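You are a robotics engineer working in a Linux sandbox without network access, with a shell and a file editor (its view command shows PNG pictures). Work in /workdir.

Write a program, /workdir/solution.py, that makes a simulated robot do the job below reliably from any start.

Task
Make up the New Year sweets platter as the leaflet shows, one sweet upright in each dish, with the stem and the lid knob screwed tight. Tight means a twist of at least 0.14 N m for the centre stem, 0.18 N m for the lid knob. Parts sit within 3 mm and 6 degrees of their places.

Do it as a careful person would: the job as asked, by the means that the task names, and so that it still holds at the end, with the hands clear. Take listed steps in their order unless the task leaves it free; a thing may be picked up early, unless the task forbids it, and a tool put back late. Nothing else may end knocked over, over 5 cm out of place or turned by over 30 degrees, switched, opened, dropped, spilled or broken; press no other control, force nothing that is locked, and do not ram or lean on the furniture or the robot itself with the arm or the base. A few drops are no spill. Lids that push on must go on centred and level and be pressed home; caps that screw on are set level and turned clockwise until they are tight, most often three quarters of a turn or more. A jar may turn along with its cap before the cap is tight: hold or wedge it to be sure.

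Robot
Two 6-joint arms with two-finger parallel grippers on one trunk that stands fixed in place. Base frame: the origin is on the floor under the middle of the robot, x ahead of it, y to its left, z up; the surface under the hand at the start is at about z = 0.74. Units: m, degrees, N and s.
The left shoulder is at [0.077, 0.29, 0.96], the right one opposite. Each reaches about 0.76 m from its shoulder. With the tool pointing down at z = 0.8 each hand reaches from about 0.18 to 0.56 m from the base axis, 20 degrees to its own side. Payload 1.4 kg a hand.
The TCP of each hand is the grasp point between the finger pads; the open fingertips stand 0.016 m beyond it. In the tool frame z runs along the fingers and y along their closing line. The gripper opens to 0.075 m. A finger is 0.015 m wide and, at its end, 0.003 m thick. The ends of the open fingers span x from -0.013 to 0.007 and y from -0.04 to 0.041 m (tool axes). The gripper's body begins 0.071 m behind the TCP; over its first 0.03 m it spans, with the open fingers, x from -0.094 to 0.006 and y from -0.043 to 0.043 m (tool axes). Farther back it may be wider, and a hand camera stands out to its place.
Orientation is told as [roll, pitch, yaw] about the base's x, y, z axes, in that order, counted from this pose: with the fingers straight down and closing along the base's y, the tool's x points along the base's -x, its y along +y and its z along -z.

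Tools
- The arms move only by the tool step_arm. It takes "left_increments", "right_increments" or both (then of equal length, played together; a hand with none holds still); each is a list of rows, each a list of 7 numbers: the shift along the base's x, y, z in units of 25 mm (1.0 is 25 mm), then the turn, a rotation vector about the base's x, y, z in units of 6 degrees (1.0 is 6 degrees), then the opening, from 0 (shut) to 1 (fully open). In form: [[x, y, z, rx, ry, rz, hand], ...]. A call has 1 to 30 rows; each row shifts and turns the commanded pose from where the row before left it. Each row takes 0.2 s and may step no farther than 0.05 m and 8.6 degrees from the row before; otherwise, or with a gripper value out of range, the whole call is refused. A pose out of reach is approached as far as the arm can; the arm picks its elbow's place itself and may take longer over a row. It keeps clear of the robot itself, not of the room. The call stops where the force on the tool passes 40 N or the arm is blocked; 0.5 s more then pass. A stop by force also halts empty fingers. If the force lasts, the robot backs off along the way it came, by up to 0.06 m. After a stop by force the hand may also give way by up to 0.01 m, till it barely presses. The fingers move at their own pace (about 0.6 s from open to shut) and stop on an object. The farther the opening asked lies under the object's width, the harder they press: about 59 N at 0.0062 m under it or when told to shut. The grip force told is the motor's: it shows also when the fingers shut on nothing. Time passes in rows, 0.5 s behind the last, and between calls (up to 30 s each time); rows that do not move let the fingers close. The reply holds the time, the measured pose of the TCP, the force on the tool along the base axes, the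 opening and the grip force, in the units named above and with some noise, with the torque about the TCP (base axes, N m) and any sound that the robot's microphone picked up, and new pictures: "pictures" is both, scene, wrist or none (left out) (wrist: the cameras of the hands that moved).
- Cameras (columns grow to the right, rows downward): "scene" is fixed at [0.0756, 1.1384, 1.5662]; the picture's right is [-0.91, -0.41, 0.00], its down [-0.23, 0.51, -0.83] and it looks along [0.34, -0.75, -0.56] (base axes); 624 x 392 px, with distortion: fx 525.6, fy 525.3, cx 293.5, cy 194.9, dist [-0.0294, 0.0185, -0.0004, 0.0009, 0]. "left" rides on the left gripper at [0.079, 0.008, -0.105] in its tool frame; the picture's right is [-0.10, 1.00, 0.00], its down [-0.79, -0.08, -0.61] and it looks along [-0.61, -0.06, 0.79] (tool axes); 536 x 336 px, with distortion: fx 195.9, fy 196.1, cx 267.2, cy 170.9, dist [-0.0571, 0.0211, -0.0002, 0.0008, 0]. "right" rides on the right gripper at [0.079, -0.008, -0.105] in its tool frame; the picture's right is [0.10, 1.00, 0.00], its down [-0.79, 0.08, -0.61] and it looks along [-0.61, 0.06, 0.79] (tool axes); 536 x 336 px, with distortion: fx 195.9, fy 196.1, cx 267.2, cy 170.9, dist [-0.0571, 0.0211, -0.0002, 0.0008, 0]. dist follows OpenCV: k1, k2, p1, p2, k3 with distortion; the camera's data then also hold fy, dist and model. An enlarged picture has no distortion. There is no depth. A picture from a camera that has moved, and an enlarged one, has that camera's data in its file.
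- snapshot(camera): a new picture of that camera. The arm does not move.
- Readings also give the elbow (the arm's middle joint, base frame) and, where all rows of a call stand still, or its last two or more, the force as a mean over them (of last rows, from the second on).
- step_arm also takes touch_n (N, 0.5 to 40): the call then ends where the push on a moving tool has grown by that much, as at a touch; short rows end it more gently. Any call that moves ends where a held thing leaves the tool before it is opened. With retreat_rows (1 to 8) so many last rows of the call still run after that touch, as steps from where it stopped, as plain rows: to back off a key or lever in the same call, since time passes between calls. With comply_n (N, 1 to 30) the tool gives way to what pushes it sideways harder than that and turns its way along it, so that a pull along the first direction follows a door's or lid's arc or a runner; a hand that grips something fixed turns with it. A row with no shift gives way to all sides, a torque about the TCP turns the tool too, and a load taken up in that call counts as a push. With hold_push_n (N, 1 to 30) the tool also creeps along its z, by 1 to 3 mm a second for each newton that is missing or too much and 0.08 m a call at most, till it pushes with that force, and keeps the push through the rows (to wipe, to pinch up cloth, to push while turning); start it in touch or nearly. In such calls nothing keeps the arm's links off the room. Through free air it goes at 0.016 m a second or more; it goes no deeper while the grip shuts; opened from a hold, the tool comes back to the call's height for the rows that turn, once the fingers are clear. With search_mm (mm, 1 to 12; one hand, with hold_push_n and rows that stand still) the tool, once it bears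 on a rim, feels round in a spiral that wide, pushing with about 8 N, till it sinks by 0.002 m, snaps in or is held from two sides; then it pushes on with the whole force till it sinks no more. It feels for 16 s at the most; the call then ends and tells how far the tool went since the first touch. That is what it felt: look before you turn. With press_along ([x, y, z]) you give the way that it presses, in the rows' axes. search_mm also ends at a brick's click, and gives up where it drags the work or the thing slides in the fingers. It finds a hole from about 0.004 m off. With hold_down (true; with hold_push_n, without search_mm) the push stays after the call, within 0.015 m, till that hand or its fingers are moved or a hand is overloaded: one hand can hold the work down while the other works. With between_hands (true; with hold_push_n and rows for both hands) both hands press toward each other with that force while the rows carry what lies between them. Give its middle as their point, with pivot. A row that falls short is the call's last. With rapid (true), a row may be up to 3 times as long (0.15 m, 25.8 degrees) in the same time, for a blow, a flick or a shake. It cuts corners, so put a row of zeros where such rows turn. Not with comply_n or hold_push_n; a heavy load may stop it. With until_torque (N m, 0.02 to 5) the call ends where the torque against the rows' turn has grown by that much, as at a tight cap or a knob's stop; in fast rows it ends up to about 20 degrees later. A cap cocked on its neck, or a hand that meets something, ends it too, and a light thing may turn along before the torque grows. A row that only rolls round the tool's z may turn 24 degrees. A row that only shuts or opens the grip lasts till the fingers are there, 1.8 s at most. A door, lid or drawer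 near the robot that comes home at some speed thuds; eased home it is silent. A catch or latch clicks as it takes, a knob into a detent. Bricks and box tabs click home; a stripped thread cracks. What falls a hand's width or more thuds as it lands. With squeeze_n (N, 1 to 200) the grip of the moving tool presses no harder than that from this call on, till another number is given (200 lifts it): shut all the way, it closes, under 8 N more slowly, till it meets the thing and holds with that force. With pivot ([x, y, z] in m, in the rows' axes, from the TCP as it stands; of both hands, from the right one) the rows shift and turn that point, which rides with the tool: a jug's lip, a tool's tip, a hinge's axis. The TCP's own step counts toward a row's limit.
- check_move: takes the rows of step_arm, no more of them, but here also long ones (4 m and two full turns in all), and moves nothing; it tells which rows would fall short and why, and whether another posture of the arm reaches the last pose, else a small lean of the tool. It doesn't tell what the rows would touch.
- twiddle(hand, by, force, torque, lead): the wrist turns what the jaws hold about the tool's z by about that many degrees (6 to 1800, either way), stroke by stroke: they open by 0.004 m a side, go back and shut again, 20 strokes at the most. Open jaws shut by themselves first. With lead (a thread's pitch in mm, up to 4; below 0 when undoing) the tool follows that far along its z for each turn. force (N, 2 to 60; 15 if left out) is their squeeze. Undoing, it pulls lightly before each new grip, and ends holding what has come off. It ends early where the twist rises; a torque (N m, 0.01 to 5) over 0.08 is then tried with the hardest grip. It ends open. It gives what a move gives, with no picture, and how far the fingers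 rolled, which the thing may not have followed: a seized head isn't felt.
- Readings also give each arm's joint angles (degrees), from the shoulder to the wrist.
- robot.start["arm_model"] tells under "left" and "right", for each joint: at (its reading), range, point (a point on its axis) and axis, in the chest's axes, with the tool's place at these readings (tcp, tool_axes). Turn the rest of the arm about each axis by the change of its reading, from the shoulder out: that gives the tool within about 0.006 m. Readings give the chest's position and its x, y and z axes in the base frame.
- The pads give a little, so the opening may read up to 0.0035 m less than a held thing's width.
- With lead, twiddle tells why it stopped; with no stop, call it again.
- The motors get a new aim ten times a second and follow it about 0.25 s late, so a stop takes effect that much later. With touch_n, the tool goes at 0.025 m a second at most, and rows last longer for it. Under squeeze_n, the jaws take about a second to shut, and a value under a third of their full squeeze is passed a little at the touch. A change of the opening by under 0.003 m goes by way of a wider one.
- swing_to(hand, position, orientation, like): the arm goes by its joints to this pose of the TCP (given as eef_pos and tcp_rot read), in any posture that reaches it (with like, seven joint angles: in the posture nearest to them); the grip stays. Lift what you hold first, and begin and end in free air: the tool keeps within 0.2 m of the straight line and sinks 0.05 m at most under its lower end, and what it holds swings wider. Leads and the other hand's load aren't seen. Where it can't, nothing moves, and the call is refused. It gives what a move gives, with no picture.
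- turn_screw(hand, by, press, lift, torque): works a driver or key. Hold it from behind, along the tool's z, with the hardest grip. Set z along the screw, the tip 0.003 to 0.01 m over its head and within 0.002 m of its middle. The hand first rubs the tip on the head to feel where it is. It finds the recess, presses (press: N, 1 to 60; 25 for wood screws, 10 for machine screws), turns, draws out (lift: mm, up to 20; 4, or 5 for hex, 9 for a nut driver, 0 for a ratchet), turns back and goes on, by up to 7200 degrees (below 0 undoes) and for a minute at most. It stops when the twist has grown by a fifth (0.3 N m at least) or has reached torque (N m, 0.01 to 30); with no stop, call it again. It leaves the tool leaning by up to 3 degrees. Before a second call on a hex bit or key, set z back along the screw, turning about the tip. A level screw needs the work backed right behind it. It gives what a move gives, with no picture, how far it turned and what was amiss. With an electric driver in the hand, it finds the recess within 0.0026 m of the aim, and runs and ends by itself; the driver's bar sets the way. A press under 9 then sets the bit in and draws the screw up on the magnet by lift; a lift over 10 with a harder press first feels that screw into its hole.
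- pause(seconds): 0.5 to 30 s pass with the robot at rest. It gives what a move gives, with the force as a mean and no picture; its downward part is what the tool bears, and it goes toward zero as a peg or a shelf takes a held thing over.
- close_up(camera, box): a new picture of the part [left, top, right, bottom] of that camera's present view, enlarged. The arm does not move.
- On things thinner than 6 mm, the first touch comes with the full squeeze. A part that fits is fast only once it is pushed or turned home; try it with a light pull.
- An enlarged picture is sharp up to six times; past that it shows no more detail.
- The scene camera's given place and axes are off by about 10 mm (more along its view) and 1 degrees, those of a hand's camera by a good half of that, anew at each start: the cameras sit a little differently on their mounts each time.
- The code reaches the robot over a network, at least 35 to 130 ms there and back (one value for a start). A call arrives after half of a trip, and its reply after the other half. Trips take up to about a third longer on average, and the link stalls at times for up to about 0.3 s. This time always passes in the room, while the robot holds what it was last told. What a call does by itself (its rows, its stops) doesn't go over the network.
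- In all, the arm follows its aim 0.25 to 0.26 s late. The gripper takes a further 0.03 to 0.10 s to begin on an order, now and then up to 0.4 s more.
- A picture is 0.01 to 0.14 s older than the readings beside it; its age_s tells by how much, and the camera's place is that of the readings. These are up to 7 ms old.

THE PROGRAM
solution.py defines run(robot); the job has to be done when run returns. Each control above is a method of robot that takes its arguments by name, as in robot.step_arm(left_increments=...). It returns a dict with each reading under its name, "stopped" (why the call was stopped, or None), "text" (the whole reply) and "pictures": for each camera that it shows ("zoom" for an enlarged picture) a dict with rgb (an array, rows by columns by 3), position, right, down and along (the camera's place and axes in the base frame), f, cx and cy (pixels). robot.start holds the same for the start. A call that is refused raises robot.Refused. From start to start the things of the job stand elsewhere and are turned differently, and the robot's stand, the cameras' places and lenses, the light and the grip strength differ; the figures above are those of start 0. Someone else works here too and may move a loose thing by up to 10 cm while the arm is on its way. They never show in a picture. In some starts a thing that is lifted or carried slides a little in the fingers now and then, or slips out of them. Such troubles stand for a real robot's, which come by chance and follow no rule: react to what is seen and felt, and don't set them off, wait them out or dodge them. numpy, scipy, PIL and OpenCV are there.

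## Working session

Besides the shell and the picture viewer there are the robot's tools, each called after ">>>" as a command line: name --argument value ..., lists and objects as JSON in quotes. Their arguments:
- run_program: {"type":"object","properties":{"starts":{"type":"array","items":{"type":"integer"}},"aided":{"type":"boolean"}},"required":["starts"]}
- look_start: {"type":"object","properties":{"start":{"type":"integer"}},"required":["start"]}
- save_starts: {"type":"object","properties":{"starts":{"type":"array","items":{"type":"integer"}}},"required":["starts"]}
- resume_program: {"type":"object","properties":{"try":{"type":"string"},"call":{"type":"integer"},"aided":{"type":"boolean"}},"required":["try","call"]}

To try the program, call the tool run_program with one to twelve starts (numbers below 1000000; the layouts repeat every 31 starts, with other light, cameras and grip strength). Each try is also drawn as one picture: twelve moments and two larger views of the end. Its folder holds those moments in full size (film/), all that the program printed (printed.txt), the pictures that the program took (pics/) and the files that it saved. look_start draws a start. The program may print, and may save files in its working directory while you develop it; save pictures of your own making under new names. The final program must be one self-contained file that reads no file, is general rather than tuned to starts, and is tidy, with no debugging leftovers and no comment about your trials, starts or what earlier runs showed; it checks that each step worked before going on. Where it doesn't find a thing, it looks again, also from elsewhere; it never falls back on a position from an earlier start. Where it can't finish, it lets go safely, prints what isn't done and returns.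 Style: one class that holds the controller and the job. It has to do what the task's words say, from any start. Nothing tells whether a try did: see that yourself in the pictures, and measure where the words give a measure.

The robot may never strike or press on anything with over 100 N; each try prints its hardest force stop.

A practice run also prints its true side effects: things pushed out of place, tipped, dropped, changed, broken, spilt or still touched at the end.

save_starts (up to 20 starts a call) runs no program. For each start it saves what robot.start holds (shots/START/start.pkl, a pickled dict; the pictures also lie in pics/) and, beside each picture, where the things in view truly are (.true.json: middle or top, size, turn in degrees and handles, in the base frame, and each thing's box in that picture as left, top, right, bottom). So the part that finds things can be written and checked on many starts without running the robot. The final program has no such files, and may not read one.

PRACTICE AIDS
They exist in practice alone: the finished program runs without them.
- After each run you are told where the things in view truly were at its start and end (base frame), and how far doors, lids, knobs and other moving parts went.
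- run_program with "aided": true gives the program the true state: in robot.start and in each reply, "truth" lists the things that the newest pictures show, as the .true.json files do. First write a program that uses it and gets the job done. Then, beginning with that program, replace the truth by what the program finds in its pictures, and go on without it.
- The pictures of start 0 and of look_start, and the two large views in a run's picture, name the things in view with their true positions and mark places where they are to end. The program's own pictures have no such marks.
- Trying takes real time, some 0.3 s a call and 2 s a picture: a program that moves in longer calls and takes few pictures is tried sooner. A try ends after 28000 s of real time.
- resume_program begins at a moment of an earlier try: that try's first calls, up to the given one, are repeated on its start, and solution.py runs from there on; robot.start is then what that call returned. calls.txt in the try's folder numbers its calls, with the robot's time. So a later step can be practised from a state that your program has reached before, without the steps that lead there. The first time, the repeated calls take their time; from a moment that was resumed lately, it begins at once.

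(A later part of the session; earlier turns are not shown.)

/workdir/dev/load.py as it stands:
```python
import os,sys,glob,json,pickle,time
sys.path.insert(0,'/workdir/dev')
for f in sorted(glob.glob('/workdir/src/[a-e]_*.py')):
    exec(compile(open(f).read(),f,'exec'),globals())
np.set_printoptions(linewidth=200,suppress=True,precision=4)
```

```bash
cd /workdir; cat runs/018_start3/out.txt | cut -c1-330; python3 - <<'E'
import pickle
L=pickle.load(open('runs/018_start3/log.pkl','rb'))['log']
for n,k,r in L:
    if n=='swing_to': print(k); print(r['text'][:1500]); break
E
```

```text
   6   18.8  before half [[0.35, 1.53, 0.87, 1.01, 0.7, 0.66], [0.34, 1.55, 0.59, 1.29, 0.6, 0.65]] mid [-0.05 -0.23 -0.21  0.47  0.12  0.12]
   7   19.7  time: 19.7 | left_eef_pos: [0.2511, 0.3358, 0.9564] | left_tcp_rot: [0.5, -9.1, 10.2] | left_ft_force: [1.6, -0.7, 0.6] | left_ft_torque: [0.0, 0.04, 0.08] | left_grip_width: 0.0749 | left_grip_force: 0.1 | left_jo [-0.6  -0.05 -1.16 -1.15 -0.88 -0.99]
  11   29.0  after  half [[0.37, 1.16, 1.22, 1.0, 0.84, 0.66], [0.33, 1.21, 1.08, 1.08, 0.61, 0.7]] mid [-0.01 -0.32  0.08 -0.12 -0.04 -0.1 ]
  11   29.0  model [0.36 1.31 0.95 0.8  0.72 0.68]
  21   54.2  right fast mean [-0.2   0.58 -0.47 -0.29  0.   -0.45] sd [0.052 0.086 0.074 0.242 0.093 0.043] first [-0.11  0.07 -0.16  0.02  0.04 -0.04] j4 [-0.27 -0.16 -0.01 -0.41 -0.74 -0.48 -0.38 -0.09 -0.01]
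  30   82.0  right ramp mean [-0.13  0.59 -0.22 -0.1   0.02 -0.41] sd [0.033 0.08  0.051 0.219 0.073 0.012] first [-0.05  0.06 -0.12 -0.1   0.07 -0.01] j4 [-0.2  -0.32 -0.29 -0.33 -0.07  0.03 -0.16 -0.05  0.37]
  39  106.1  right keep mean [-0.02  0.75 -0.28  0.24  0.28 -0.4 ] sd [0.061 0.104 0.011 0.152 0.078 0.009] first [ 0.04  0.01  0.04 -0.1  -0.05  0.  ] j4 [0.14 0.11 0.2  0.28 0.38 0.4  0.07 0.48 0.05]
  45  125.7  before half [[0.38, 1.35, 0.89, 0.65, 0.74, 0.63], [0.38, 1.55, 0.66, 0.66, 0.65, 0.7]] mid [ 0.06 -0.29 -0.02 -0.1   0.14  0.21]
  46  126.6  time: 126.6 | left_eef_pos: [0.4382, 0.0259, 0.893] | left_tcp_rot: [-1.3, -12.0, -36.5] | left_ft_force: [2.7, -1.3, 1.0] | left_ft_torque: [-0.02, -0.01, -0.1] | left_grip_width: 0.0242 | left_grip_force: 0.1 | l [-0.51 -0.12 -0.99 -0.97 -0.9  -0.97]
  50  135.9  after  half [[0.44, 1.72, 0.5, 1.0, 0.82, 0.7], [0.45, 1.49, 0.75, 0.9, 0.82, 0.81]] mid [ 0.   -0.09 -0.43  0.2  -0.03 -0.07]
  50  135.9  model [0.36 1.49 0.95 0.8  0.72 0.68]
  60  161.1  left fast mean [-0.    0.4   0.44 -0.35 -0.07 -0.37] sd [0.033 0.191 0.084 0.124 0.061 0.025] first [-0.02  0.15 -0.71  0.35  0.07 -0.12] j4 [-0.   -0.43 -0.54 -0.24 -0.1  -0.38 -0.43 -0.34 -0.35]
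  69  189.0  left ramp mean [ 0.12  0.28  0.87 -0.27  0.13 -0.17] sd [0.062 0.135 0.106 0.198 0.071 0.082] first [-0.08 -0.15 -0.19 -0.1  -0.08 -0.13] j4 [-0.37  0.14 -0.18 -0.25 -0.34 -0.4  -0.14 -0.52 -0.46]
  78  213.0  left keep mean [ 0.41  0.36  1.03 -0.13  0.41 -0.02] sd [0.063 0.125 0.049 0.189 0.099 0.035] first [-0.03 -0.04 -0.06 -0.05  0.01 -0.06] j4 [-0.18 -0.24 -0.06  0.22 -0.14 -0.12 -0.5  -0.16 -0.04]
  78  213.0  end; cpu 1
{'hand': 'right', 'position': [0.43061917253160714, 0.031706901742231695, 0.8884217401164303], 'orientation': [0.8502644050371235, -38.2305631793384, 41.21396460705297]}
time: 19.7
left_eef_pos: [0.2511, 0.3358, 0.9564]
left_tcp_rot: [0.5, -9.1, 10.2]
left_ft_force: [1.6, -0.7, 0.6]
left_ft_torque: [0.0, 0.04, 0.08]
left_grip_width: 0.0749
left_grip_force: 0.1
left_joint angles: [-10.2, -15.8, 0.0, 122.6, 64.1, 90.5, 0.0]
left_elbow: [0.0078, 0.2922, 1.2136]
right_eef_pos: [0.4407, 0.036, 0.8985]
right_tcp_rot: [0.9, -40.6, 41.9]
right_ft_force: [2.7, 1.5, 1.0]
right_ft_torque: [0.03, -0.05, 0.07]
right_grip_width: 0.0243
right_grip_force: 0.0
right_joint angles: [41.0, 28.6, 0.0, 94.2, 16.6, 88.5, -0.7]
right_elbow: [0.1702, -0.2039, 1.1936]
chest position: [0.0001, -0.0, 0.9601]
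chest axes: [[1.0, 0.0, 0.0], [0.0, 1.0, 0.0], [0.0, 0.0, 1.0]]
```

```bash
cd /workdir; grep -v -E "clasp" runs/017_start4/out.txt | sed -n 1,140p | cut -c1-200
```

```text
   3    8.6  check_fingers -> left [-2.   3.3 -4.6] [-0.22  0.47 -0.29]
  14   26.9  check_fingers -> left [-2.2  3.  -4.7] [-0.27  0.59 -0.38]
  22   43.2  check_fingers -> right [ 8.7 -0.6 -2.8] [ 0.34  0.24 -0.07]
  33   61.5  check_fingers -> right [ 8.6 -0.3 -3. ] [ 0.49  0.31 -0.05]
  38   70.5  make_out -> 
      platter#0 [602.8 8.4 0.0 y-0] err mm [-2.2 -1.6] z 0.0 yaw -0.2 tilt est 0.0 true 0
      stem#1 [552.0 -144.3 0.0 y0] err mm [-1.  -2.3] z 0.0 yaw 0.0 tilt est 0.0 true 0
      cream#2 [450.3 222.9 0.0 y99] err mm [-2.7 -0.1] z 0.0 yaw -0.6 tilt est 0.0 true 0
      cream#3 [569.8 219.7 0.0 y-178] err mm [-2.2 -0.3] z 0.0 yaw 0.1 tilt est 0.0 true 0
      cream#4 [692.4 221.7 0.0 y-177] err mm [-2.6  0.7] z 0.0 yaw 0.0 tilt est 0.0 true 0
      green#5 [461.9 468.4 0.0 y-170] err mm [-0.1  0.4] z 0.0 yaw -0.8 tilt est 0.0 true 0
      green#6 [590.2 366.5 0.0 y-13] err mm [-0.8 -0.5] z 0.0 yaw 0.0 tilt est 0.0 true 0
      green#7 [734.4 391.3 0.0 y49] err mm [-0.6 -0.7] z 0.0 yaw -0.0 tilt est 0.0 true 0
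      jelly#8 [412.6 124.8 0.0 y-0] err mm [-2.4 -0.2] z 0.0 yaw 0.0 tilt est 0.0 true 0
      jelly#9 [437.2 -23.5 0.0 y0] err mm [-2.8 -1.5] z 0.0 yaw 0.0 tilt est 0.0 true 0
      jelly#10 [490.5 -304.1 0.0 y0] err mm [-1.5 -4.1] z 0.0 yaw 0.0 tilt est 0.0 true 0
      ingot#11 [490.0 -190.4 0.0 y-51] err mm [-2.  -3.4] z 0.0 yaw 0.8 tilt est 0.0 true 0
      ingot#12 [458.3 -436.1 0.0 y-124] err mm [-1.7 -4.1] z 0.0 yaw 1.3 tilt est 0.0 true 0
      ingot#13 [433.6 50.9 0.0 y-106] err mm [-2.4 -0.1] z 0.0 yaw 1.5 tilt est 0.0 true 0
      lid#14 [677.7 -368.0 0.0 y0] err mm [ 0.7 -4. ] z 0.0 yaw 0.0 tilt est 0.0 true 0
      knob#15 [382.8 -230.0 0.0 y-0] err mm [-3.2 -3. ] z 0.0 yaw 0.0 tilt est 0.0 true 0
      left [-0.   0.3 -1.1  2.  -0.9  3.6] [-2.4  3.5 -4.2] [-0.05  0.03 -0.35] [-0.7  5.5 -8.5] [ 0.1  -1.29]
      right [-0.4 -0.5 -0.4  1.9 -1.5 -0.3] [ 8.7 -0.6 -1.7] [ 0.44 -0.1   0.04] [ 0.7 -5.5 -6.3] [-0.05 -0.76]
  38   70.5  == draw_platter
  38   70.5  carry left jelly#8 [412.6 124.8 0.0 y-30] to [420.0 310.0 0.0 y0] spot strain 0.10 tilt 10 at [-4.  0.]
  41  107.6    look_after -> jelly [415.5 124.6 0.0 y-30] err mm [ 0.5 -0.4] z 0.0 yaw 0.0 tilt est 0.0 true 0
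  42  109.6    trim [ 0.5 -0.9 20.4] -> [ 0.5 -0.9 20.4] 0 calls
  43  111.4    trim [-0.3 -0.1  0.2] -> [-0.3 -0.1  0.2] 0 calls
  45  114.8   pick -> F [0.6, -1.0, 1.1] M [-0.01, 0.04, 0.0] w 0.0434
  47  118.5   check_hold change [ 1.2  0.1  0.7  0.  -0.  -0. ] err mm [ 1.6 -0.4] z -0.5 yaw 0.0 tilt est 0.1 true 0
  50  122.9   trim [-0.3 -2.1  4.5] -> [3.2 0.6 4.6] 2 calls
  51  124.7   nod -> 2.7 mm over aim, at [420.3 310.6 739.7] F [-1.5, 0.2, 4.5] M [-0.02, 0.04, 0.01] w 0.0434
  54  129.3  == draw_platter
  54  129.3  carry right jelly#9 [437.2 -23.5 0.0 y30] to [390.0 -125.0 0.0 y30] spot strain 0.10 tilt 10 at [-4.  0.]
  57  139.0    look_after -> jelly [439.0 -25.5 0.0 y30] err mm [-1.  -3.5] z 0.0 yaw 0.0 tilt est 0.0 true 0
  59  142.0    trim [-4.3 -0.4 18.4] -> [ 0.5 -0.  18.4] 1 calls
  60  143.8    trim [-1.4  0.9  0.9] -> [-1.4  0.9  0.9] 0 calls
  62  147.2   pick -> F [2.0, 1.4, -0.1] M [-0.02, 0.02, 0.03] w 0.0431
  64  149.8   check_hold change [ 0.2  0.5  1.1  0.  -0.   0. ] err mm [-0.8 -1.2] z -0.1 yaw 0.0 tilt est 0.6 true 1
  67  154.2   trim [-2.   1.   6.1] -> [3.7 2.  6.1] 2 calls
  68  155.9   nod -> 3.0 mm over aim, at [ 390.  -125.1  740. ] F [-1.5, -0.6, 3.1] M [-0.01, 0.06, 0.01] w 0.0430
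  71  160.5  == draw_platter
  71  160.5  carry left ingot#13 [435.6 49.7 0.0 y-108] to [495.0 310.0 0.0 y0] spot strain 0.22 tilt 10 at [-4.  0.]
  74  171.1    look_after -> ingot [433.0 50.0 0.0 y-106] err mm [-3. -1.] z 0.0 yaw 0.8 tilt est 0.0 true 0
  77  175.1    trim [ 1.   3.4 20.9] -> [-1.2 -0.  20.5] 2 calls
  78  176.9    trim [-0.9  1.   0.9] -> [-0.9  1.   0.9] 0 calls
  80  180.5   pick -> F [0.3, -0.1, -0.6] M [0.02, 0.01, -0.01] w 0.0307
  82  185.9   check_hold change [ 2.6  0.8  0.3  0.  -0.  -1.8] err mm [1.1 0.2] z 1.1 yaw -0.7 tilt est 0.7 true 8
  85  190.1   trim [-1.6 -2.   5.7] -> [3.2 0.7 5.9] 2 calls
  86  191.9   nod -> 3.0 mm over aim, at [495.3 310.7 740. ] F [-2.5, 0.4, 3.0] M [-0.01, -0.02, -0.02] w 0.0303
  89  196.4  == draw_platter
  89  196.4  drag [602.2 9.4 0.0 y-0] to [470.0 30.0 0.0 y-0]
  91  201.9    look_after -> platter [601.6 10.3 0.0 y0] err mm [-3.4  0.3] z 0.0 yaw 0.0 tilt est 0.0 true 0
  92  203.8    trim [-0.1  1.3 18.7] -> [-0.1  1.3 18.7] 0 calls
  93  205.6    trim [-0.5  1.8  0.5] -> [-0.5  1.8  0.5] 0 calls
  95  208.3   pick -> F [-0.6, -0.3, 1.3] M [-0.01, -0.08, 0.15] w 0.0085
 100  218.7   recognise -> platter True [473.1 28.3 0.0 y-2] err mm [-2.9 -2.7] z 0.0 yaw 0.2 tilt est 0.0 true 0
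 100  218.7  drag -> [473.1 28.3 0.0 y-2]err mm [-2.9 -2.7] z 0.0 yaw 0.2 tilt est 0.0 true 0
 100  218.7  == draw_platter
 100  218.7  == advance stem
 100  218.7  carry right stem#1 [550.9 -145.6 0.0 y15] to [473.1 28.3 11.5 y43] seat strain 0.10 tilt 20 at [-6.  0.]
 103  229.9    look_after -> stem [552.3 -144.8 0.0 y15] err mm [-0.7 -2.8] z 0.0 yaw 0.0 tilt est 0.0 true 0
 105  232.8    trim [-1.6 -2.5 18.2] -> [ 0.1  0.1 18.5] 1 calls
 109  239.0    trim [-3.2 -2.7 -3. ] -> [ 0.  -0.6 -2.4] 1 calls
 111  242.2   pick -> F [1.9, -0.2, -0.2] M [0.01, 0.01, -0.01] w 0.0243
 113  245.6   look_after -> platter [474.2 25.7 0.0 y-2] err mm [-1.8 -5.3] z 0.0 yaw 0.1 tilt est 0.0 true 0
 114  245.6   check_hold change [ 0.2  0.2  0.6 -0.  -0.  -0. ] err mm [-1.3 -3.3] z -0.7 yaw 0.0 tilt est 0.2 true 0
 118  250.6   trim [-0.4  0.2  5.2] -> [1.1 0.7 5.4] 3 calls
 119  252.3   nod -> 10.9 mm over aim, at [474.   25.3 763.9] F [-3.4, -2.8, 5.0] M [-0.01, 0.08, 0.01] w 0.0243
 120  254.1   nod -> -1.5 mm over aim, at [475.3  26.5 768.5] F [5.8, 4.1, -1.9] M [-0.04, 0.05, -0.01] w 0.0243
 121  255.1   trim [ 0.3 -0.1  4.5] -> [1.2 0.6 4.7] 1 calls
 122  256.9   nod -> 10.9 mm over aim, at [475.   26.2 763.9] F [-4.2, -2.4, 4.0] M [-0.01, 0.05, -0.02] w 0.0243
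 123  258.7   nod -> 2.0 mm over aim, at [480.2  30.4 772. ] F [5.5, 5.4, -1.5] M [-0.01, -0.01, -0.02] w 0.0243
 126  261.6   trim [7.6 5.6 8. ] -> [1.9 1.3 6.8] 3 calls
 127  263.4   nod -> 10.8 mm over aim, at [472.5  24.4 763.8] F [-3.5, -2.9, 4.5] M [-0.02, 0.01, -0.02] w 0.0243
 128  265.2   nod -> -4.5 mm over aim, at [473.   24.9 765.5] F [3.0, 2.6, -2.3] M [-0.01, 0.01, 0.03] w 0.0243
 129  267.0   nod -> -2.2 mm over aim, at [473.7  25.5 767.8] F [3.7, 3.1, -1.8] M [-0.01, -0.01, 0.0] w 0.0243
 130  268.0   trim [ 0.1 -1.4  3.8] -> [1.2 1.1 4.2] 1 calls
 131  269.8   nod -> 11.1 mm over aim, at [473.5  26.8 764.1] F [-1.9, -1.6, 5.7] M [-0.04, 0.01, -0.03] w 0.0243
 132  271.6   nod -> 0.2 mm over aim, at [474.1  27.4 770.2] F [6.3, 4.6, -1.8] M [-0.04, 0.02, 0.01] w 0.0243
 134  273.5   trim [-1.2 -0.2  6.2] -> [1.6 2.  6.4] 2 calls
 135  275.3   nod -> 3.4 mm over aim, at [474.4  28.2 756.4] F [-3.4, -2.9, 0.5] M [0.03, -0.03, 0.02] w 0.0243
 139  279.9   look_after -> stem [471.7 25.8 16.7 y43] err mm [-4.1 -5. ] z 0.7 yaw 0.0 tilt est 0.4 true 0
 139  279.9  == advance stem
 139  279.9  screw_down stem
 142  290.5   look_after -> platter [474.8 33.7 0.0 y-2] err mm [-1.2  2.7] z 0.0 yaw 0.4 tilt est 0.0 true 0
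 145  297.9   trim [-0.2  3.2  0.3] -> [0.3 1.  1.4] 1 calls
 152  314.5   trim [1.  2.6 1.6] -> [-0.2  0.6  1.8] 1 calls
 160  331.8   trim [0.6 1.8 1.9] -> [0.3 0.5 2.6] 2 calls
 168  348.2   trim [-0.2  3.3  0.5] -> [-0.6  0.7  0.6] 1 calls
 175  364.3   trim [0.3 2.3 0.5] -> [-0.1  0.7  0.9] 1 calls
 182  380.5   trim [0.1 2.3 1.1] -> [-0.3  1.1  1.3] 1 calls
 189  396.6   trim [-0.2  3.   1.4] -> [0.4 0.4 1.6] 1 calls
 200  416.5   trim [-1.1  3.4  1.1] -> [-0.5  0.6  6.1] 4 calls
 211  436.8   trim [-1.3  3.  -0.7] -> [0.4 0.5 4.8] 4 calls
 221  456.7   trim [-1.1  1.2 -1.8] -> [ 0.8 -0.1 -1.5] 1 calls
 229  473.1   trim [-1.5  2.  -1. ] -> [ 0.   0.5 -0.8] 1 calls
 236  489.2   trim [-1.4  1.8 -1.2] -> [ 0.5 -0.5 -0.7] 1 calls
 243  505.7   trim [ 0.5  1.1 -0.7] -> [-0.1  0.2 -0.6] 1 calls
 252  523.5   trim [-1.1  1.4 -0.2] -> [-0.8  0.9 -0.1] 3 calls
 259  540.2   trim [-1.2  1.5  0.1] -> [0.1 0.6 1. ] 1 calls
 266  556.4   trim [-0.9  1.1  1.4] -> [-0.3  0.7  1.5] 1 calls
 269  561.6      !! stop: stopped in row 7 (left hand): the torque grew by the amount asked; the commanded pose is now the measured one
 284  576.3   tighten -> True q6 -1.2 F [1.4, -2.6, 8.1] M [0.15, -0.14, 0.42] w 0.0225
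 288  580.9   look_after -> stem [469.4 31.8 12.3 y39] err mm [-3.3 -1.2] z 0.3 yaw 0.0 tilt est 0.6 true 0
 288  580.9  == advance stem
 288  580.9  == advance cream
 288  580.9  carry left cream#2 [448.1 215.0 0.0 y100] to [533.7 25.6 6.0 y-6] seat strain 0.72 tilt 30 at [ -7. -30.]
 290  586.6    look_after -> cream [445.6 212.9 0.0 y100] err mm [ -7.4 -10.1] z 0.0 yaw -0.5 tilt est 0.0 true 0
 291  588.7    trim [ 0.1 -0.5 21. ] -> [ 0.1 -0.5 21. ] 0 calls
 292  590.7    trim [-1.8  0.4 -0.6] -> [-1.8  0.4 -0.6] 0 calls
 294  593.8   pick -> F [-0.3, -0.9, 1.3] M [-0.03, 0.0, -0.02] w 0.0022
 296  600.2   look_after -> platter [469.8 34.1 0.0 y-6] err mm [-3.2  1.1] z 0.0 yaw -0.0 tilt est 0.0 true 0
 297  600.2   check_hold change [ 8.4 -6.4 -1.6 -0.1  0.5 -0.3] err mm [-3.5  0.7] z 1.9 yaw -0.8 tilt est 1.7 true 2
 299  604.1   nod -> -0.4 mm over aim, at [535.1  31.4 759.8] F [4.0, -3.3, -2.4] M [0.0, 0.02, 0.01] w 0.0019
 306  611.0   trim [-0.8  4.3  5.6] -> [ 2.2 -2.   6.7] 7 calls
 307  612.8   nod -> 6.6 mm over aim, at [534.8  27.5 749.8] F [-0.3, -0.3, 1.9] M [0.06, 0.03, -0.03] w 0.0019
 311  617.4   look_after -> cream [532.9 27.5 6.3 y-6] err mm [-4.8  0.4] z 0.3 yaw -0.5 tilt est 1.2 true 0
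 311  617.4  == advance cream
 311  617.4  carry left cream#3 [568.2 218.6 0.0 y-178] to [442.9 93.7 6.0 y114] seat strain 0.35 tilt 10 at [41.  4.]
 313  623.2    look_after -> cream [568.3 219.4 0.0 y-178] err mm [-3.7 -0.6] z 0.0 yaw -0.0 tilt est 0.0 true 0
 315  626.3    trim [-1.9 -1.4 23.3] -> [ 1.3 -0.3 23.1] 1 calls
 316  628.3    trim [-1.1 -0.9  1.6] -> [-1.1 -0.9  1.6] 0 calls
 318  631.6   pick -> F [-0.3, -0.9, 0.1] M [-0.01, -0.01, 0.0] w 0.0032
 320  637.0   look_after -> platter [471.3 34.9 0.0 y-6] err mm [-1.7  1.9] z 0.0 yaw -0.0 tilt est 0.0 true 0
 321  637.0   check_hold change [-0.   1.   0.2  0.5  0.1 -1.7] err mm [-0.2  2. ] z 0.1 yaw 0.3 tilt est 1.1 true 1
 324  641.4   trim [0.7 0.4 8.7] -> [ 2.9 -1.9  9.1] 2 calls
 325  643.2   nod -> 3.5 mm over aim, at [443.   95.3 746.7] F [-2.6, 1.1, 1.1] M [0.01, -0.12, 0.03] w 0.0032
 329  647.8   look_after -> cream [441.2 94.3 6.7 y114] err mm [-2.4 -0.6] z 0.7 yaw 0.2 tilt est 1.5 true 0
 329  647.8  PRINT Trying again: the cream dish doesn't sit in its place.
 329  647.8  recover 
 332  652.6  == advance cream
 332  652.6  carry left cream#3 [441.2 94.3 6.7 y114] to [444.7 93.5 6.0 y114] seat strain 0.27 tilt 20 at [41.  6.]
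 334  654.9    look_after -> cream [441.9 94.4 6.7 y114] err mm [-1.8 -0.5] z 0.7 yaw 0.1 tilt est 1.2 true 0
 335  656.9    trim [-1.3  0.3 20.6] -> [-1.3  0.3 20.6] 0 calls
 338  661.2    trim [ 3.  -1.6  2. ] -> [-0.3  0.1  1.7] 1 calls
 340  664.3   pick -> F [-0.3, 0.6, 0.6] M [0.05, 0.03, 0.0] w 0.0030
 342  666.9   look_after -> platter [470.8 30.8 0.0 y-7] err mm [-2.2 -3.2] z 0.0 yaw -0.5 tilt est 0.0 true 0
 343  666.9   check_hold change [ 1.5  1.8  0.9  0.3 -1.4 -1.5] err mm [-2.1 -2. ] z 1.5 yaw 0.3 tilt est 0.5 true 1
 345  670.0   trim [0.4 2.4 8. ] -> [ 4.3 -1.7  9.2] 1 calls
```

```bash
cd /workdir; for s in 3 17; do echo == $s; awk '/== advance stem/{c++} c>=1' runs/017_start$s/out.txt | grep -v -E "trim" | head -42 | cut -c1-170; done
```

```text
== 3
  49  120.6  == advance stem
  49  120.6  carry right stem#1 [680.0 -296.1 0.0 y-0] to [417.7 18.7 11.5 y46] seat strain 2.03 tilt 38 at [-7.  0.]
  51  128.3    look_after -> stem [678.4 -292.5 0.0 y-0] err mm [-0.6 11.5] z 0.0 yaw 0.0 tilt est 0.0 true 0
  56  136.1   pick -> F [-0.2, 0.5, 0.6] M [0.0, -0.01, 0.04] w 0.0234
  58  142.5   look_after -> platter [420.5 16.7 0.0 y0] err mm [-4.5  5.7] z 0.0 yaw 0.3 tilt est 0.0 true 0
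  59  142.5   check_hold change [ 0.2  0.3  0.4 -0.   0.   0. ] err mm [-1.7  8.7] z -1.7 yaw 0.0 tilt est 0.8 true 1
  63  148.8   nod -> 9.3 mm over aim, at [419.8  16.5 762.3] F [-2.8, -2.4, 4.2] M [-0.08, 0.04, -0.03] w 0.0233
  64  150.7   nod -> -2.5 mm over aim, at [421.5  17.9 767.5] F [1.2, 1.2, -1.7] M [0.02, -0.03, -0.04] w 0.0233
  66  153.7   nod -> 9.1 mm over aim, at [420.1  16.7 762.1] F [-4.0, -1.7, 4.9] M [-0.05, 0.09, -0.03] w 0.0233
  67  155.6   nod -> -2.8 mm over aim, at [421.8  18.2 767.2] F [2.3, 2.2, -2.3] M [0.03, -0.01, -0.06] w 0.0233
  68  157.4   nod -> -1.2 mm over aim, at [422.4  18.7 768.8] F [0.2, 1.0, -2.1] M [0.0, 0.02, -0.04] w 0.0233
  69  159.3   nod -> 9.4 mm over aim, at [420.6  17.1 762.4] F [-2.8, -1.4, 3.1] M [-0.04, 0.07, 0.02] w 0.0233
  70  161.2   nod -> -3.2 mm over aim, at [422.   18.3 766.8] F [0.4, 0.7, -2.3] M [-0.01, -0.01, -0.01] w 0.0233
  71  163.0   nod -> -2.5 mm over aim, at [422.3  18.6 767.5] F [0.9, 2.5, -2.4] M [-0.02, 0.01, -0.04] w 0.0233
  74  167.1   nod -> 9.0 mm over aim, at [421.2  17.7 762. ] F [-2.6, -1.8, 4.4] M [-0.07, 0.06, 0.0] w 0.0233
  75  169.0   nod -> -3.2 mm over aim, at [422.7  18.9 766.8] F [0.2, 1.6, -3.3] M [-0.03, 0.02, -0.01] w 0.0235
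  76  170.9   nod -> -3.0 mm over aim, at [422.8  19.  767. ] F [0.9, 1.5, -2.8] M [-0.02, -0.02, -0.04] w 0.0235
  77  172.7   nod -> 0.0 mm over aim, at [423.7  19.8 770. ] F [2.5, 1.1, -2.9] M [0.0, -0.02, -0.03] w 0.0235
  82  178.9   nod -> 9.0 mm over aim, at [420.9  14.8 762. ] F [-3.9, -2.4, 4.1] M [-0.04, 0.07, 0.0] w 0.0235
  83  180.8   nod -> -2.9 mm over aim, at [422.8  16.  767.1] F [1.3, 1.5, -3.7] M [-0.03, -0.01, -0.05] w 0.0235
  84  182.7   nod -> -1.1 mm over aim, at [423.4  16.4 768.9] F [1.2, 1.2, -3.3] M [-0.01, -0.01, -0.02] w 0.0235
  88  187.8   nod -> 9.7 mm over aim, at [419.   14.7 762.7] F [-2.0, -2.0, 3.5] M [-0.07, 0.06, -0.03] w 0.0235
  89  189.6   nod -> -3.0 mm over aim, at [420.6  15.6 767. ] F [1.1, 2.3, -3.1] M [-0.01, 0.0, -0.05] w 0.0235
  90  191.5   nod -> -1.2 mm over aim, at [421.3  16.  768.8] F [1.8, 0.7, -2.6] M [0.01, 0.04, -0.03] w 0.0235
  94  196.6   nod -> 9.4 mm over aim, at [421.2  15.5 762.4] F [-1.7, -0.8, 4.7] M [-0.05, 0.13, -0.02] w 0.0235
  95  198.5   nod -> -3.1 mm over aim, at [422.8  16.4 766.9] F [1.6, 1.0, -3.1] M [-0.02, -0.05, -0.04] w 0.0235
  96  200.4   nod -> -0.8 mm over aim, at [423.7  16.8 769.2] F [0.8, 1.8, -1.9] M [-0.04, -0.02, -0.03] w 0.0235
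 101  206.6   nod -> 9.3 mm over aim, at [422.   16.5 762.3] F [-2.8, -1.2, 4.2] M [-0.08, 0.08, -0.03] w 0.0235
 102  208.5   nod -> -3.2 mm over aim, at [423.6  17.5 766.8] F [1.7, 2.3, -2.2] M [-0.06, 0.03, -0.01] w 0.0235
 103  210.3   nod -> -0.9 mm over aim, at [424.3  18.1 769.1] F [1.4, 1.8, -2.7] M [-0.04, 0.0, 0.01] w 0.0235
 105  213.3   nod -> 9.3 mm over aim, at [422.   17.9 762.3] F [-2.8, -0.9, 5.2] M [-0.08, 0.08, 0.0] w 0.0235
 106  215.2   nod -> -3.2 mm over aim, at [423.6  19.1 766.8] F [2.0, 2.1, -3.4] M [-0.06, -0.02, -0.04] w 0.0235
 107  217.0   nod -> -3.0 mm over aim, at [423.8  19.1 767. ] F [1.0, 1.9, -2.4] M [-0.01, 0.0, -0.04] w 0.0235
 108  218.8   nod -> -2.1 mm over aim, at [424.2  19.3 767.9] F [0.3, 1.3, -2.1] M [0.0, -0.01, -0.02] w 0.0235
 110  221.8   nod -> 9.4 mm over aim, at [418.1  16.4 762.4] F [-2.5, -1.4, 3.9] M [-0.02, 0.07, -0.05] w 0.0235
 111  223.7   nod -> -3.7 mm over aim, at [419.5  17.1 766.3] F [2.2, 3.0, -2.2] M [-0.01, 0.07, -0.07] w 0.0235
 112  225.6   nod -> -2.9 mm over aim, at [419.9  17.2 767.1] F [0.7, 2.0, -2.2] M [-0.04, 0.02, -0.02] w 0.0235
 113  227.5   nod -> -1.9 mm over aim, at [420.2  17.4 768.1] F [1.0, 1.5, -3.1] M [0.0, 0.01, 0.0] w 0.0235
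 116  231.6   nod -> 9.1 mm over aim, at [419.   17.9 762.1] F [-2.8, 0.1, 4.9] M [-0.09, 0.08, -0.03] w 0.0235
 117  233.5   nod -> -3.0 mm over aim, at [420.7  18.8 767. ] F [1.5, 2.0, -2.5] M [0.01, -0.02, -0.09] w 0.0235
 118  235.3   nod -> -1.4 mm over aim, at [421.4  19.1 768.6] F [2.3, 1.6, -3.0] M [-0.01, 0.02, -0.01] w 0.0235
 120  238.8   nod -> 9.1 mm over aim, at [420.3  18.8 762.1] F [-3.1, -2.2, 3.6] M [-0.08, 0.09, -0.02] w 0.0225
== 17
  83  179.4  == advance stem
  83  179.4  carry right stem#1 [666.0 -138.1 0.0 y15] to [421.6 42.0 11.5 y38] seat strain 0.53 tilt 45 at [-8.  0.]
  86  191.0    look_after -> stem [670.3 -140.2 0.0 y15] err mm [-5.7  3.8] z 0.0 yaw 0.0 tilt est 0.0 true 0
  92  201.6   pick -> F [0.4, -0.2, -0.2] M [0.01, -0.04, -0.01] w 0.0241
  94  205.4   look_after -> platter [424.5 38.0 0.0 y-7] err mm [-11.5   3. ] z 0.0 yaw -0.1 tilt est 0.0 true 0
  95  205.4   check_hold change [-0.   0.3  1.8  0.  -0.   0. ] err mm [-8.2  6.6] z 0.3 yaw 0.0 tilt est 1.2 true 1
 102  214.3   nod -> 10.4 mm over aim, at [425.   38.1 763.4] F [-3.4, -2.0, 5.5] M [-0.08, 0.09, -0.02] w 0.0241
 103  216.1   nod -> -3.6 mm over aim, at [426.1  38.9 766.4] F [1.9, 2.5, -3.4] M [-0.03, 0.0, -0.04] w 0.0241
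 104  217.9   nod -> -0.9 mm over aim, at [427.1  39.4 769.1] F [1.2, 0.6, -3.7] M [-0.01, -0.01, -0.02] w 0.0241
 109  223.7   nod -> 10.3 mm over aim, at [424.3  37.9 763.3] F [-4.0, -1.6, 4.9] M [-0.07, 0.13, -0.06] w 0.0241
 110  225.5   nod -> -2.6 mm over aim, at [425.5  39.1 767.4] F [1.9, 1.3, -2.5] M [-0.01, -0.04, -0.02] w 0.0241
 111  227.3   nod -> -0.1 mm over aim, at [426.2  39.8 769.9] F [1.1, 1.4, -2.5] M [0.02, 0.01, -0.01] w 0.0241
 113  230.1   nod -> 10.6 mm over aim, at [424.2  38.  763.6] F [-3.8, -2.2, 5.2] M [-0.08, 0.07, -0.01] w 0.0241
 114  231.9   nod -> -2.2 mm over aim, at [425.6  39.3 767.8] F [0.7, 2.1, -3.5] M [-0.03, -0.01, -0.03] w 0.0241
 117  235.7   nod -> 10.2 mm over aim, at [424.4  38.  763.2] F [-4.2, -1.9, 4.6] M [-0.08, 0.08, 0.01] w 0.0241
 118  237.6   nod -> -1.9 mm over aim, at [425.9  39.3 768.1] F [2.2, 1.4, -3.0] M [-0.04, 0.01, -0.03] w 0.0241
 120  240.4   nod -> 10.6 mm over aim, at [426.3  39.7 763.6] F [-3.2, -1.6, 5.3] M [-0.07, 0.11, 0.01] w 0.0241
 121  242.2   nod -> -2.6 mm over aim, at [427.4  40.8 767.4] F [1.4, 1.2, -3.3] M [-0.01, 0.02, -0.03] w 0.0241
 122  244.0   nod -> -1.6 mm over aim, at [428.1  40.7 768.4] F [0.6, 1.0, -3.9] M [0.01, -0.06, 0.01] w 0.0241
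 124  247.3   nod -> 10.3 mm over aim, at [424.   37.2 763.3] F [-2.5, -2.1, 4.8] M [-0.12, 0.07, -0.03] w 0.0239
 125  249.1   nod -> -3.8 mm over aim, at [425.1  38.2 766.2] F [0.6, 1.8, -2.5] M [-0.04, -0.04, 0.0] w 0.0239
 126  250.9   nod -> -0.6 mm over aim, at [425.8  39.  769.4] F [1.0, 1.2, -3.2] M [0.07, -0.03, -0.02] w 0.0239
 128  253.7   nod -> 10.6 mm over aim, at [423.2  37.5 763.6] F [-2.9, -0.8, 4.1] M [-0.05, 0.08, -0.03] w 0.0239
 129  255.5   nod -> -1.8 mm over aim, at [424.8  38.7 768.2] F [1.1, 1.8, -2.9] M [-0.02, -0.03, -0.05] w 0.0239
 133  260.3   nod -> 10.5 mm over aim, at [424.7  40.2 763.5] F [-3.0, -2.6, 4.3] M [-0.08, 0.06, -0.01] w 0.0239
 134  262.1   nod -> -2.7 mm over aim, at [426.   41.1 767.3] F [0.6, 0.4, -2.4] M [0.0, 0.03, -0.01] w 0.0239
 135  264.0   nod -> -1.4 mm over aim, at [426.7  41.5 768.6] F [0.7, 0.7, -2.7] M [0.0, -0.05, -0.01] w 0.0239
 137  266.8   nod -> 10.6 mm over aim, at [427.   38.6 763.6] F [-3.7, -3.2, 4.4] M [-0.09, 0.09, -0.05] w 0.0239
 138  268.6   nod -> -3.0 mm over aim, at [428.2  39.6 767. ] F [0.8, 0.9, -2.1] M [0.02, -0.02, -0.02] w 0.0239
 139  270.4   nod -> -0.8 mm over aim, at [428.8  40.1 769.2] F [0.6, 0.6, -3.5] M [-0.01, -0.04, 0.0] w 0.0239
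 142  274.2   nod -> 10.3 mm over aim, at [426.1  37.4 763.3] F [-4.2, -3.6, 5.3] M [-0.05, 0.04, -0.04] w 0.0238
 143  276.0   nod -> -3.1 mm over aim, at [427.4  38.7 766.9] F [1.0, 0.9, -2.8] M [0.0, -0.04, -0.01] w 0.0238
 144  277.8   nod -> -1.7 mm over aim, at [427.7  39.1 768.3] F [1.3, 1.9, -2.8] M [-0.01, 0.01, -0.01] w 0.0238
 147  281.6   nod -> 10.5 mm over aim, at [423.9  36.8 763.5] F [-3.2, -2.4, 4.2] M [-0.09, 0.06, -0.02] w 0.0238
 148  283.4   nod -> -4.3 mm over aim, at [424.6  37.5 765.7] F [0.7, 1.6, -3.0] M [0.0, -0.02, -0.03] w 0.0238
 149  285.2   nod -> -2.6 mm over aim, at [425.4  38.2 767.4] F [0.5, 1.1, -3.1] M [-0.03, -0.01, -0.04] w 0.0238
 150  287.1   nod -> -2.4 mm over aim, at [425.5  38.3 767.6] F [0.6, -0.3, -3.9] M [0.01, 0.05, 0.01] w 0.0238
 152  289.9   nod -> 10.1 mm over aim, at [423.5  37.2 763.1] F [-4.0, -4.3, 4.9] M [-0.06, 0.09, -0.01] w 0.0238
 153  291.7   nod -> -3.3 mm over aim, at [425.2  38.3 766.7] F [-0.4, 0.1, -3.6] M [-0.01, -0.06, -0.01] w 0.0238
 154  293.5   nod -> -2.5 mm over aim, at [425.6  38.3 767.5] F [0.7, -0.7, -3.6] M [-0.01, -0.05, -0.03] w 0.0238
 155  295.3   nod -> -2.3 mm over aim, at [426.   38.2 767.7] F [0.1, 0.8, -4.2] M [0.0, -0.04, -0.04] w 0.0238
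 158  299.1   nod -> 10.4 mm over aim, at [423.1  39.4 763.4] F [-4.4, -3.3, 4.7] M [-0.09, 0.07, 0.0] w 0.0238
```

```bash
cd /workdir; cat tmp/s3.py; cat dev/replay.py; cat tmp/s1.py; cat dev/vis.py
```

```text
import sys;sys.path.insert(0,'/workdir/dev')
from vis import *
def true_pose(truth,kind,near):
    c=[t for t in truth if KIND.get(t['name'],(0,))[0]==kind]
    if not c: return None
    t=min(c,key=lambda t:np.hypot(*(np.array(t['centre'][:2])-near[:2,3])));return t
def err(T,t,kind):
    mid=apply(T,[0,0,t['size'][2]/2]);f=KINDS[kind].folds
    return np.r_[mid-t['centre'],0 if f==24 else wrapped(heading(T)-(t['yaw']+KIND[t['name']][1])*DEG,2*np.pi/f)]
def combine(v,r,f,T,spread,ray):
    lever=np.block([[np.eye(3),skew(v.tool[:3,3]-T[:3,3])],[np.zeros((3,3)),np.eye(3)]])@np.kron(np.eye(2),v.tool[:3,:3])
    prior=lever@np.diag(np.square(spread))@lever.T;N=doubt_of(v,r.kind,f);d=f.T[:3,3]-v.T[:3,3];N[:3,:3]+=np.outer(d,d)*ray**2
    return moved(T,prior@np.linalg.solve(prior+N,step_between(T,f.T)))
res={}
for run in sys.argv[1:]:
    R=replay(run)
    for r in R.rec:
        if r.caller=='check_hold' and r.T is not None and r.n-1 in R.views and r.kind in DISHES:
            v=load_view(R,r.n,r);tp=true_pose(R.views[r.n-1].truth,'platter',r.platter);th=true_pose(v.truth,r.kind,r.guess)
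            if not tp or not th or apart(r.guess,r.platter)>.1: continue
            ps=[p for p in R.rec if p.n==r.n-1 and p.kind=='platter' and p.T is not None]
            if not ps: continue
            ep=err(r.platter,tp,'platter');epf=err(ps[-1].T,tp,'platter')
            yaw=heading(v.tool@pose(R=DOWN));tilt=np.arccos(-v.tool[2,2])/DEG;Rz=rz(-yaw)
            f=fit(v,r.parts,r.T,r.spread,0.001)
            outs=dict(prior=r.guess,fit=r.T,A=combine(v,r,f,r.guess,[.0012,.0006,.002,.015,.04,.02],0.0),B=combine(v,r,f,r.guess,[.0012,.0006,.002,.015,.04,.02],0.02),C=combine(v,r,f,r.guess,[.002,.001,.002,.03,.04,.03],0.02))
            s=''
            for k,T in outs.items():
                e=err(T,th,r.kind)-ep;e=np.r_[Rz@e[:3]*1e3,e[3]/DEG];res.setdefault(k,[]).append(np.r_[tilt,e]);s+=f' {k} {e.round(1)}'
            print(run[4:],r.n,r.kind,'tilt %.0f'%tilt,'pf',(Rz@(epf-ep)[:3]*1e3).round(1),s)
for k,e in res.items():
    e=np.array(e);lo=e[:,0]<25;print(k,'low tilt rms',np.sqrt((e[lo,1:]**2).mean(0)).round(2),'mean',e[lo,1:].mean(0).round(2),'high',np.sqrt((e[~lo,1:]**2).mean(0)).round(2))
"""replay(run) re-runs a try's own solution.py on its log; returns records of every measure() call (cached in the run folder)."""
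import sys,os,pickle,glob,io,contextlib,copy
import numpy as np,cv2
from types import SimpleNamespace
import functools
@functools.lru_cache(None)
def files(run):
    L=pickle.load(open(f'/workdir/runs/{run}/log.pkl','rb'))['log'];ns=[(n+1,c) for n,l in enumerate(L) for c in l[2].get('pictures') or {}]
    fs=sorted((f for f in glob.glob(f'/workdir/runs/{run}/pics/*.png') if '/000_' not in f),key=lambda f:int(os.path.basename(f).split('_')[0]))
    assert len(ns)==len(fs),(len(ns),len(fs));return dict(zip(ns,fs))
def picture(run,n,cam): return cv2.imread(files(run)[n,cam])[...,::-1].copy()
class Done(BaseException): pass
def replay(run,again=False):
    cache=f'/workdir/runs/{run}/replay.pkl'
    if os.path.exists(cache) and not again: return pickle.load(open(cache,'rb'))
    D=pickle.load(open(f'/workdir/runs/{run}/log.pkl','rb'))
    class R:
        class Refused(Exception): pass
        start=D['start'];n=0
        def __getattr__(s,name):
            def call(**k):
                if s.n>=len(D['log']): raise Done()
                nm,_,r=D['log'][s.n];s.n+=1;assert nm==name,(s.n,nm,name)
                return dict(r,pictures={c:dict(p,rgb=picture(run,s.n,c)) for c,p in (r.get('pictures') or {}).items()})
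            return call
    G={'__name__':'sol'};exec(compile(open(f'/workdir/runs/{run}/solution.py').read(),'sol','exec'),G);r=R();J=G['Job'];rec=[];views={}
    look=J.look
    def look_(j,arm,*a,**k):
        v=look(j,arm,*a,**k);v.n=r.n;v.cam='zoom' if a or k else arm.side;v.width=arm.width;views[v.n]=v;v.holding=arm.thing and arm.thing.kind;v.held=arm.held;return v
    J.look=look_;meas=J.measure
    def meas_(j,view,thing,T,spread,reach,*a,**k):
        f=meas(j,view,thing,T,spread,reach,*a,**k)
        rec.append(SimpleNamespace(n=view.n,at=r.n,kind=thing.kind,number=thing.number,guess=T,spread=spread,T=f and f.T,match=f and f.match,shown=f and f.shown,C=view.T,tool=view.tool,parts=j.parts(thing),held=thing is view.arm.thing,caller=sys._getframe(1).f_code.co_name,
            others=[(t.kind,t.T) for t in j.resting(thing)],platter=j.platter.T));return f
    J.measure=meas_;cwd=os.getcwd();os.makedirs('/tmp/replay%d'%os.getpid(),exist_ok=True);os.chdir('/tmp/replay%d'%os.getpid())
    try:
        with contextlib.redirect_stdout(io.StringIO()): G['run'](r)
    except Done: pass
    except Exception as e: print('replay ended by',repr(e))
    os.chdir(cwd)
    out=SimpleNamespace(run=run,rec=rec,views={n:SimpleNamespace(n=n,run=run,cam=v.cam,side=v.arm.side,T=v.T,tool=v.tool,bent=v.bent,width=v.width,focal=v.focal,centre=v.centre,dist=v.dist,holding=v.holding,held=v.held,truth=D['log'][n-1][2].get('truth')) for n,v in views.items()})
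    pickle.dump(out,open(cache,'wb'));return out
if __name__=='__main__':
    for run in sys.argv[1:]: print(run,len(replay(run,True).rec))
import sys;sys.path.insert(0,'/workdir/dev')
from vis import *
run=sys.argv[1];R=replay(run);ims=[];lab=[]
for n in map(int,sys.argv[2:]):
    recs=[r for r in R.rec if r.n==n and r.at==n]
    v=load_view(R,n,recs[-1]);k=1.0 if v.cam=='zoom' else 1.0
    im=v.rgb.copy();sc=640/im.shape[1] if v.cam=='zoom' else 2.0
    im=cv2.resize(im,None,fx=sc,fy=sc,interpolation=cv2.INTER_CUBIC)
    for r in recs:
        v.T=r.C
        if r.T is None: print(n,r.kind,'None');continue
        _,px,_,_=edges_in(v,r.parts,r.T);dots(im,px,(0,255,255),sc)
        print(n,r.kind,r.caller,'match %.2f shown %.2f'%(r.match,r.shown),(step_between(r.guess,r.T)/np.repeat([1e-3,DEG],3)).round(1))
    if v.cam!='zoom': im=im[100:620,216:856]
    ims.append(im[:520]);lab.append(n)
mont(ims,'tmp/o.png',2,lab)
import sys;sys.path.insert(0,'/workdir/dev')
from load import *
from replay import replay,picture
from mont import mont
KIND={'round platter':('platter',90),'cream petal dish':('cream',90),'green petal dish':('green',90),'jelly cup':('jelly',0),'chocolate ingot':('ingot',0),'platter lid':('lid',0),'centre stem':('stem',0),'lid knob':('knob',0)}
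def load_view(R,n,rec=None):
    v=SimpleNamespace(**vars(R.views[n]));v.rgb=picture(R.run,n,v.cam);v.image=cv2.GaussianBlur(np.float32(v.rgb),(0,0),0.6)
    if rec is not None: v.T,v.tool=rec.C,rec.tool
    v.free=beside_hand(v,v.tool,v.width);return v
def dots(im,px,col,k=1,o=(0,0)):
    for p in px:
        if abs(p).max()<5000: cv2.circle(im,(int(round((p[0]-o[0]+.5)*k-.5)),int(round((p[1]-o[1]+.5)*k-.5))),1,col,-1)
def show(view,fits,k=1,crop=False,size=420):
    rgb=view.rgb;o=(0,0)
    if crop:
        px=np.vstack([f.pixels for f in fits]);c=(px.min(0)+px.max(0))/2;h=max(np.ptp(px,axis=0).max()*.7,15);o=np.maximum(c-h,0).astype(int);rgb=rgb[o[1]:int(c[1]+h),o[0]:int(c[0]+h)];k=size/(2*h)
    im=cv2.resize(rgb,None,fx=k,fy=k,interpolation=cv2.INTER_CUBIC)
    for f in fits: dots(im,f.pixels[f.agree],(0,255,255),k,o);dots(im,f.pixels[~f.agree],(255,0,255),k,o)
    return im
```

```bash
cd /workdir; python3 - <<'E'
import pickle,glob,re,collections
C=collections.Counter()
for f in glob.glob('runs/017*/log.pkl')+glob.glob('runs/016*/log.pkl'):
    for n,k,r in pickle.load(open(f,'rb'))['log']:
        for l in r.get('text','').split('\n'):
            if not re.match(r'(time|left_|right_|chest)',l): C[re.sub(r'[-\d.]+','#',l)[:230]]+=1
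for l,c in C.most_common(40): print(c,l)
E
```

```text
5356 left joints allow a turn about the tool's z of: [#, #]
1481 right joints allow a turn about the tool's z of: [#, #]
584 stops so far: #, the hardest at # N
394 taken
140 stopped in row # (left hand): the torque grew by the amount asked; the commanded pose is now the measured one
112 # times; it has an f, cx and cy of its own
14 stopped in row # (left hand): the held thing left the tool; the commanded pose is now the measured one
11 left hand out of reach, approached as far as the arm can: row # (row #: joint # at its end (# is at the shoulder); short by # m and # degrees)
2 left hand out of reach, approached as far as the arm can: row # (row #: the arm can't take that pose from this posture; short by # m and # degrees)
2 stopped in row # (right hand): the force on the tool passed its limit at # N (the readings are from after the stop); the commanded pose is now the measured one
2 stopped in row # (left hand): the force on the tool passed its limit at # N (the readings are from after the stop); the commanded pose is now the measured one
1 heard: thud
1 right hand out of reach, approached as far as the arm can: row # (row #: the arm can't take that pose from this posture; short by # m and # degrees)
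```

```bash
cd /workdir; grep -n "left the tool" runs/01[67]*/out.txt | cut -c1-150 | head -20; grep -n -B6 -A8 "left the tool" runs/017_start8/out.txt | cut -c1-190 | head -60
```

```text
runs/016_start0/out.txt:105: 250  522.0      !! stop: stopped in row 10 (left hand): the held thing left the tool; the commanded pose is now the measu
runs/016_start0/out.txt:122: 288  590.6      !! stop: stopped in row 9 (left hand): the held thing left the tool; the commanded pose is now the measur
runs/016_start0/out.txt:174: 425  832.5      !! stop: stopped in row 7 (left hand): the held thing left the tool; the commanded pose is now the measur
runs/016_start0/out.txt:191: 459  895.0      !! stop: stopped in row 16 (left hand): the held thing left the tool; the commanded pose is now the measu
runs/016_start0/out.txt:270: 643 1232.5       !! stop: stopped in row 29 (left hand): the held thing left the tool; the commanded pose is now the meas
runs/016_start12/out.txt:186: 424  820.5      !! stop: stopped in row 8 (left hand): the held thing left the tool; the commanded pose is now the measu
runs/016_start12/out.txt:213: 482  929.7      !! stop: stopped in row 9 (left hand): the held thing left the tool; the commanded pose is now the measu
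runs/016_start12/out.txt:230: 524 1003.0      !! stop: stopped in row 7 (left hand): the held thing left the tool; the commanded pose is now the measu
runs/016_start12/out.txt:257: 584 1119.4      !! stop: stopped in row 8 (left hand): the held thing left the tool; the commanded pose is now the measu
runs/016_start12/out.txt:294: 671 1289.3      !! stop: stopped in row 9 (left hand): the held thing left the tool; the commanded pose is now the measu
runs/016_start12/out.txt:584:1356 2642.2      !! stop: stopped in row 16 (left hand): the held thing left the tool; the commanded pose is now the meas
runs/016_start12/out.txt:661:1549 3008.8      !! stop: stopped in row 8 (left hand): the held thing left the tool; the commanded pose is now the measu
runs/016_start12/out.txt:713:1671 3244.9      !! stop: stopped in row 15 (left hand): the held thing left the tool; the commanded pose is now the meas
runs/016_start12/out.txt:760:1785 3462.0      !! stop: stopped in row 9 (left hand): the held thing left the tool; the commanded pose is now the measu
```

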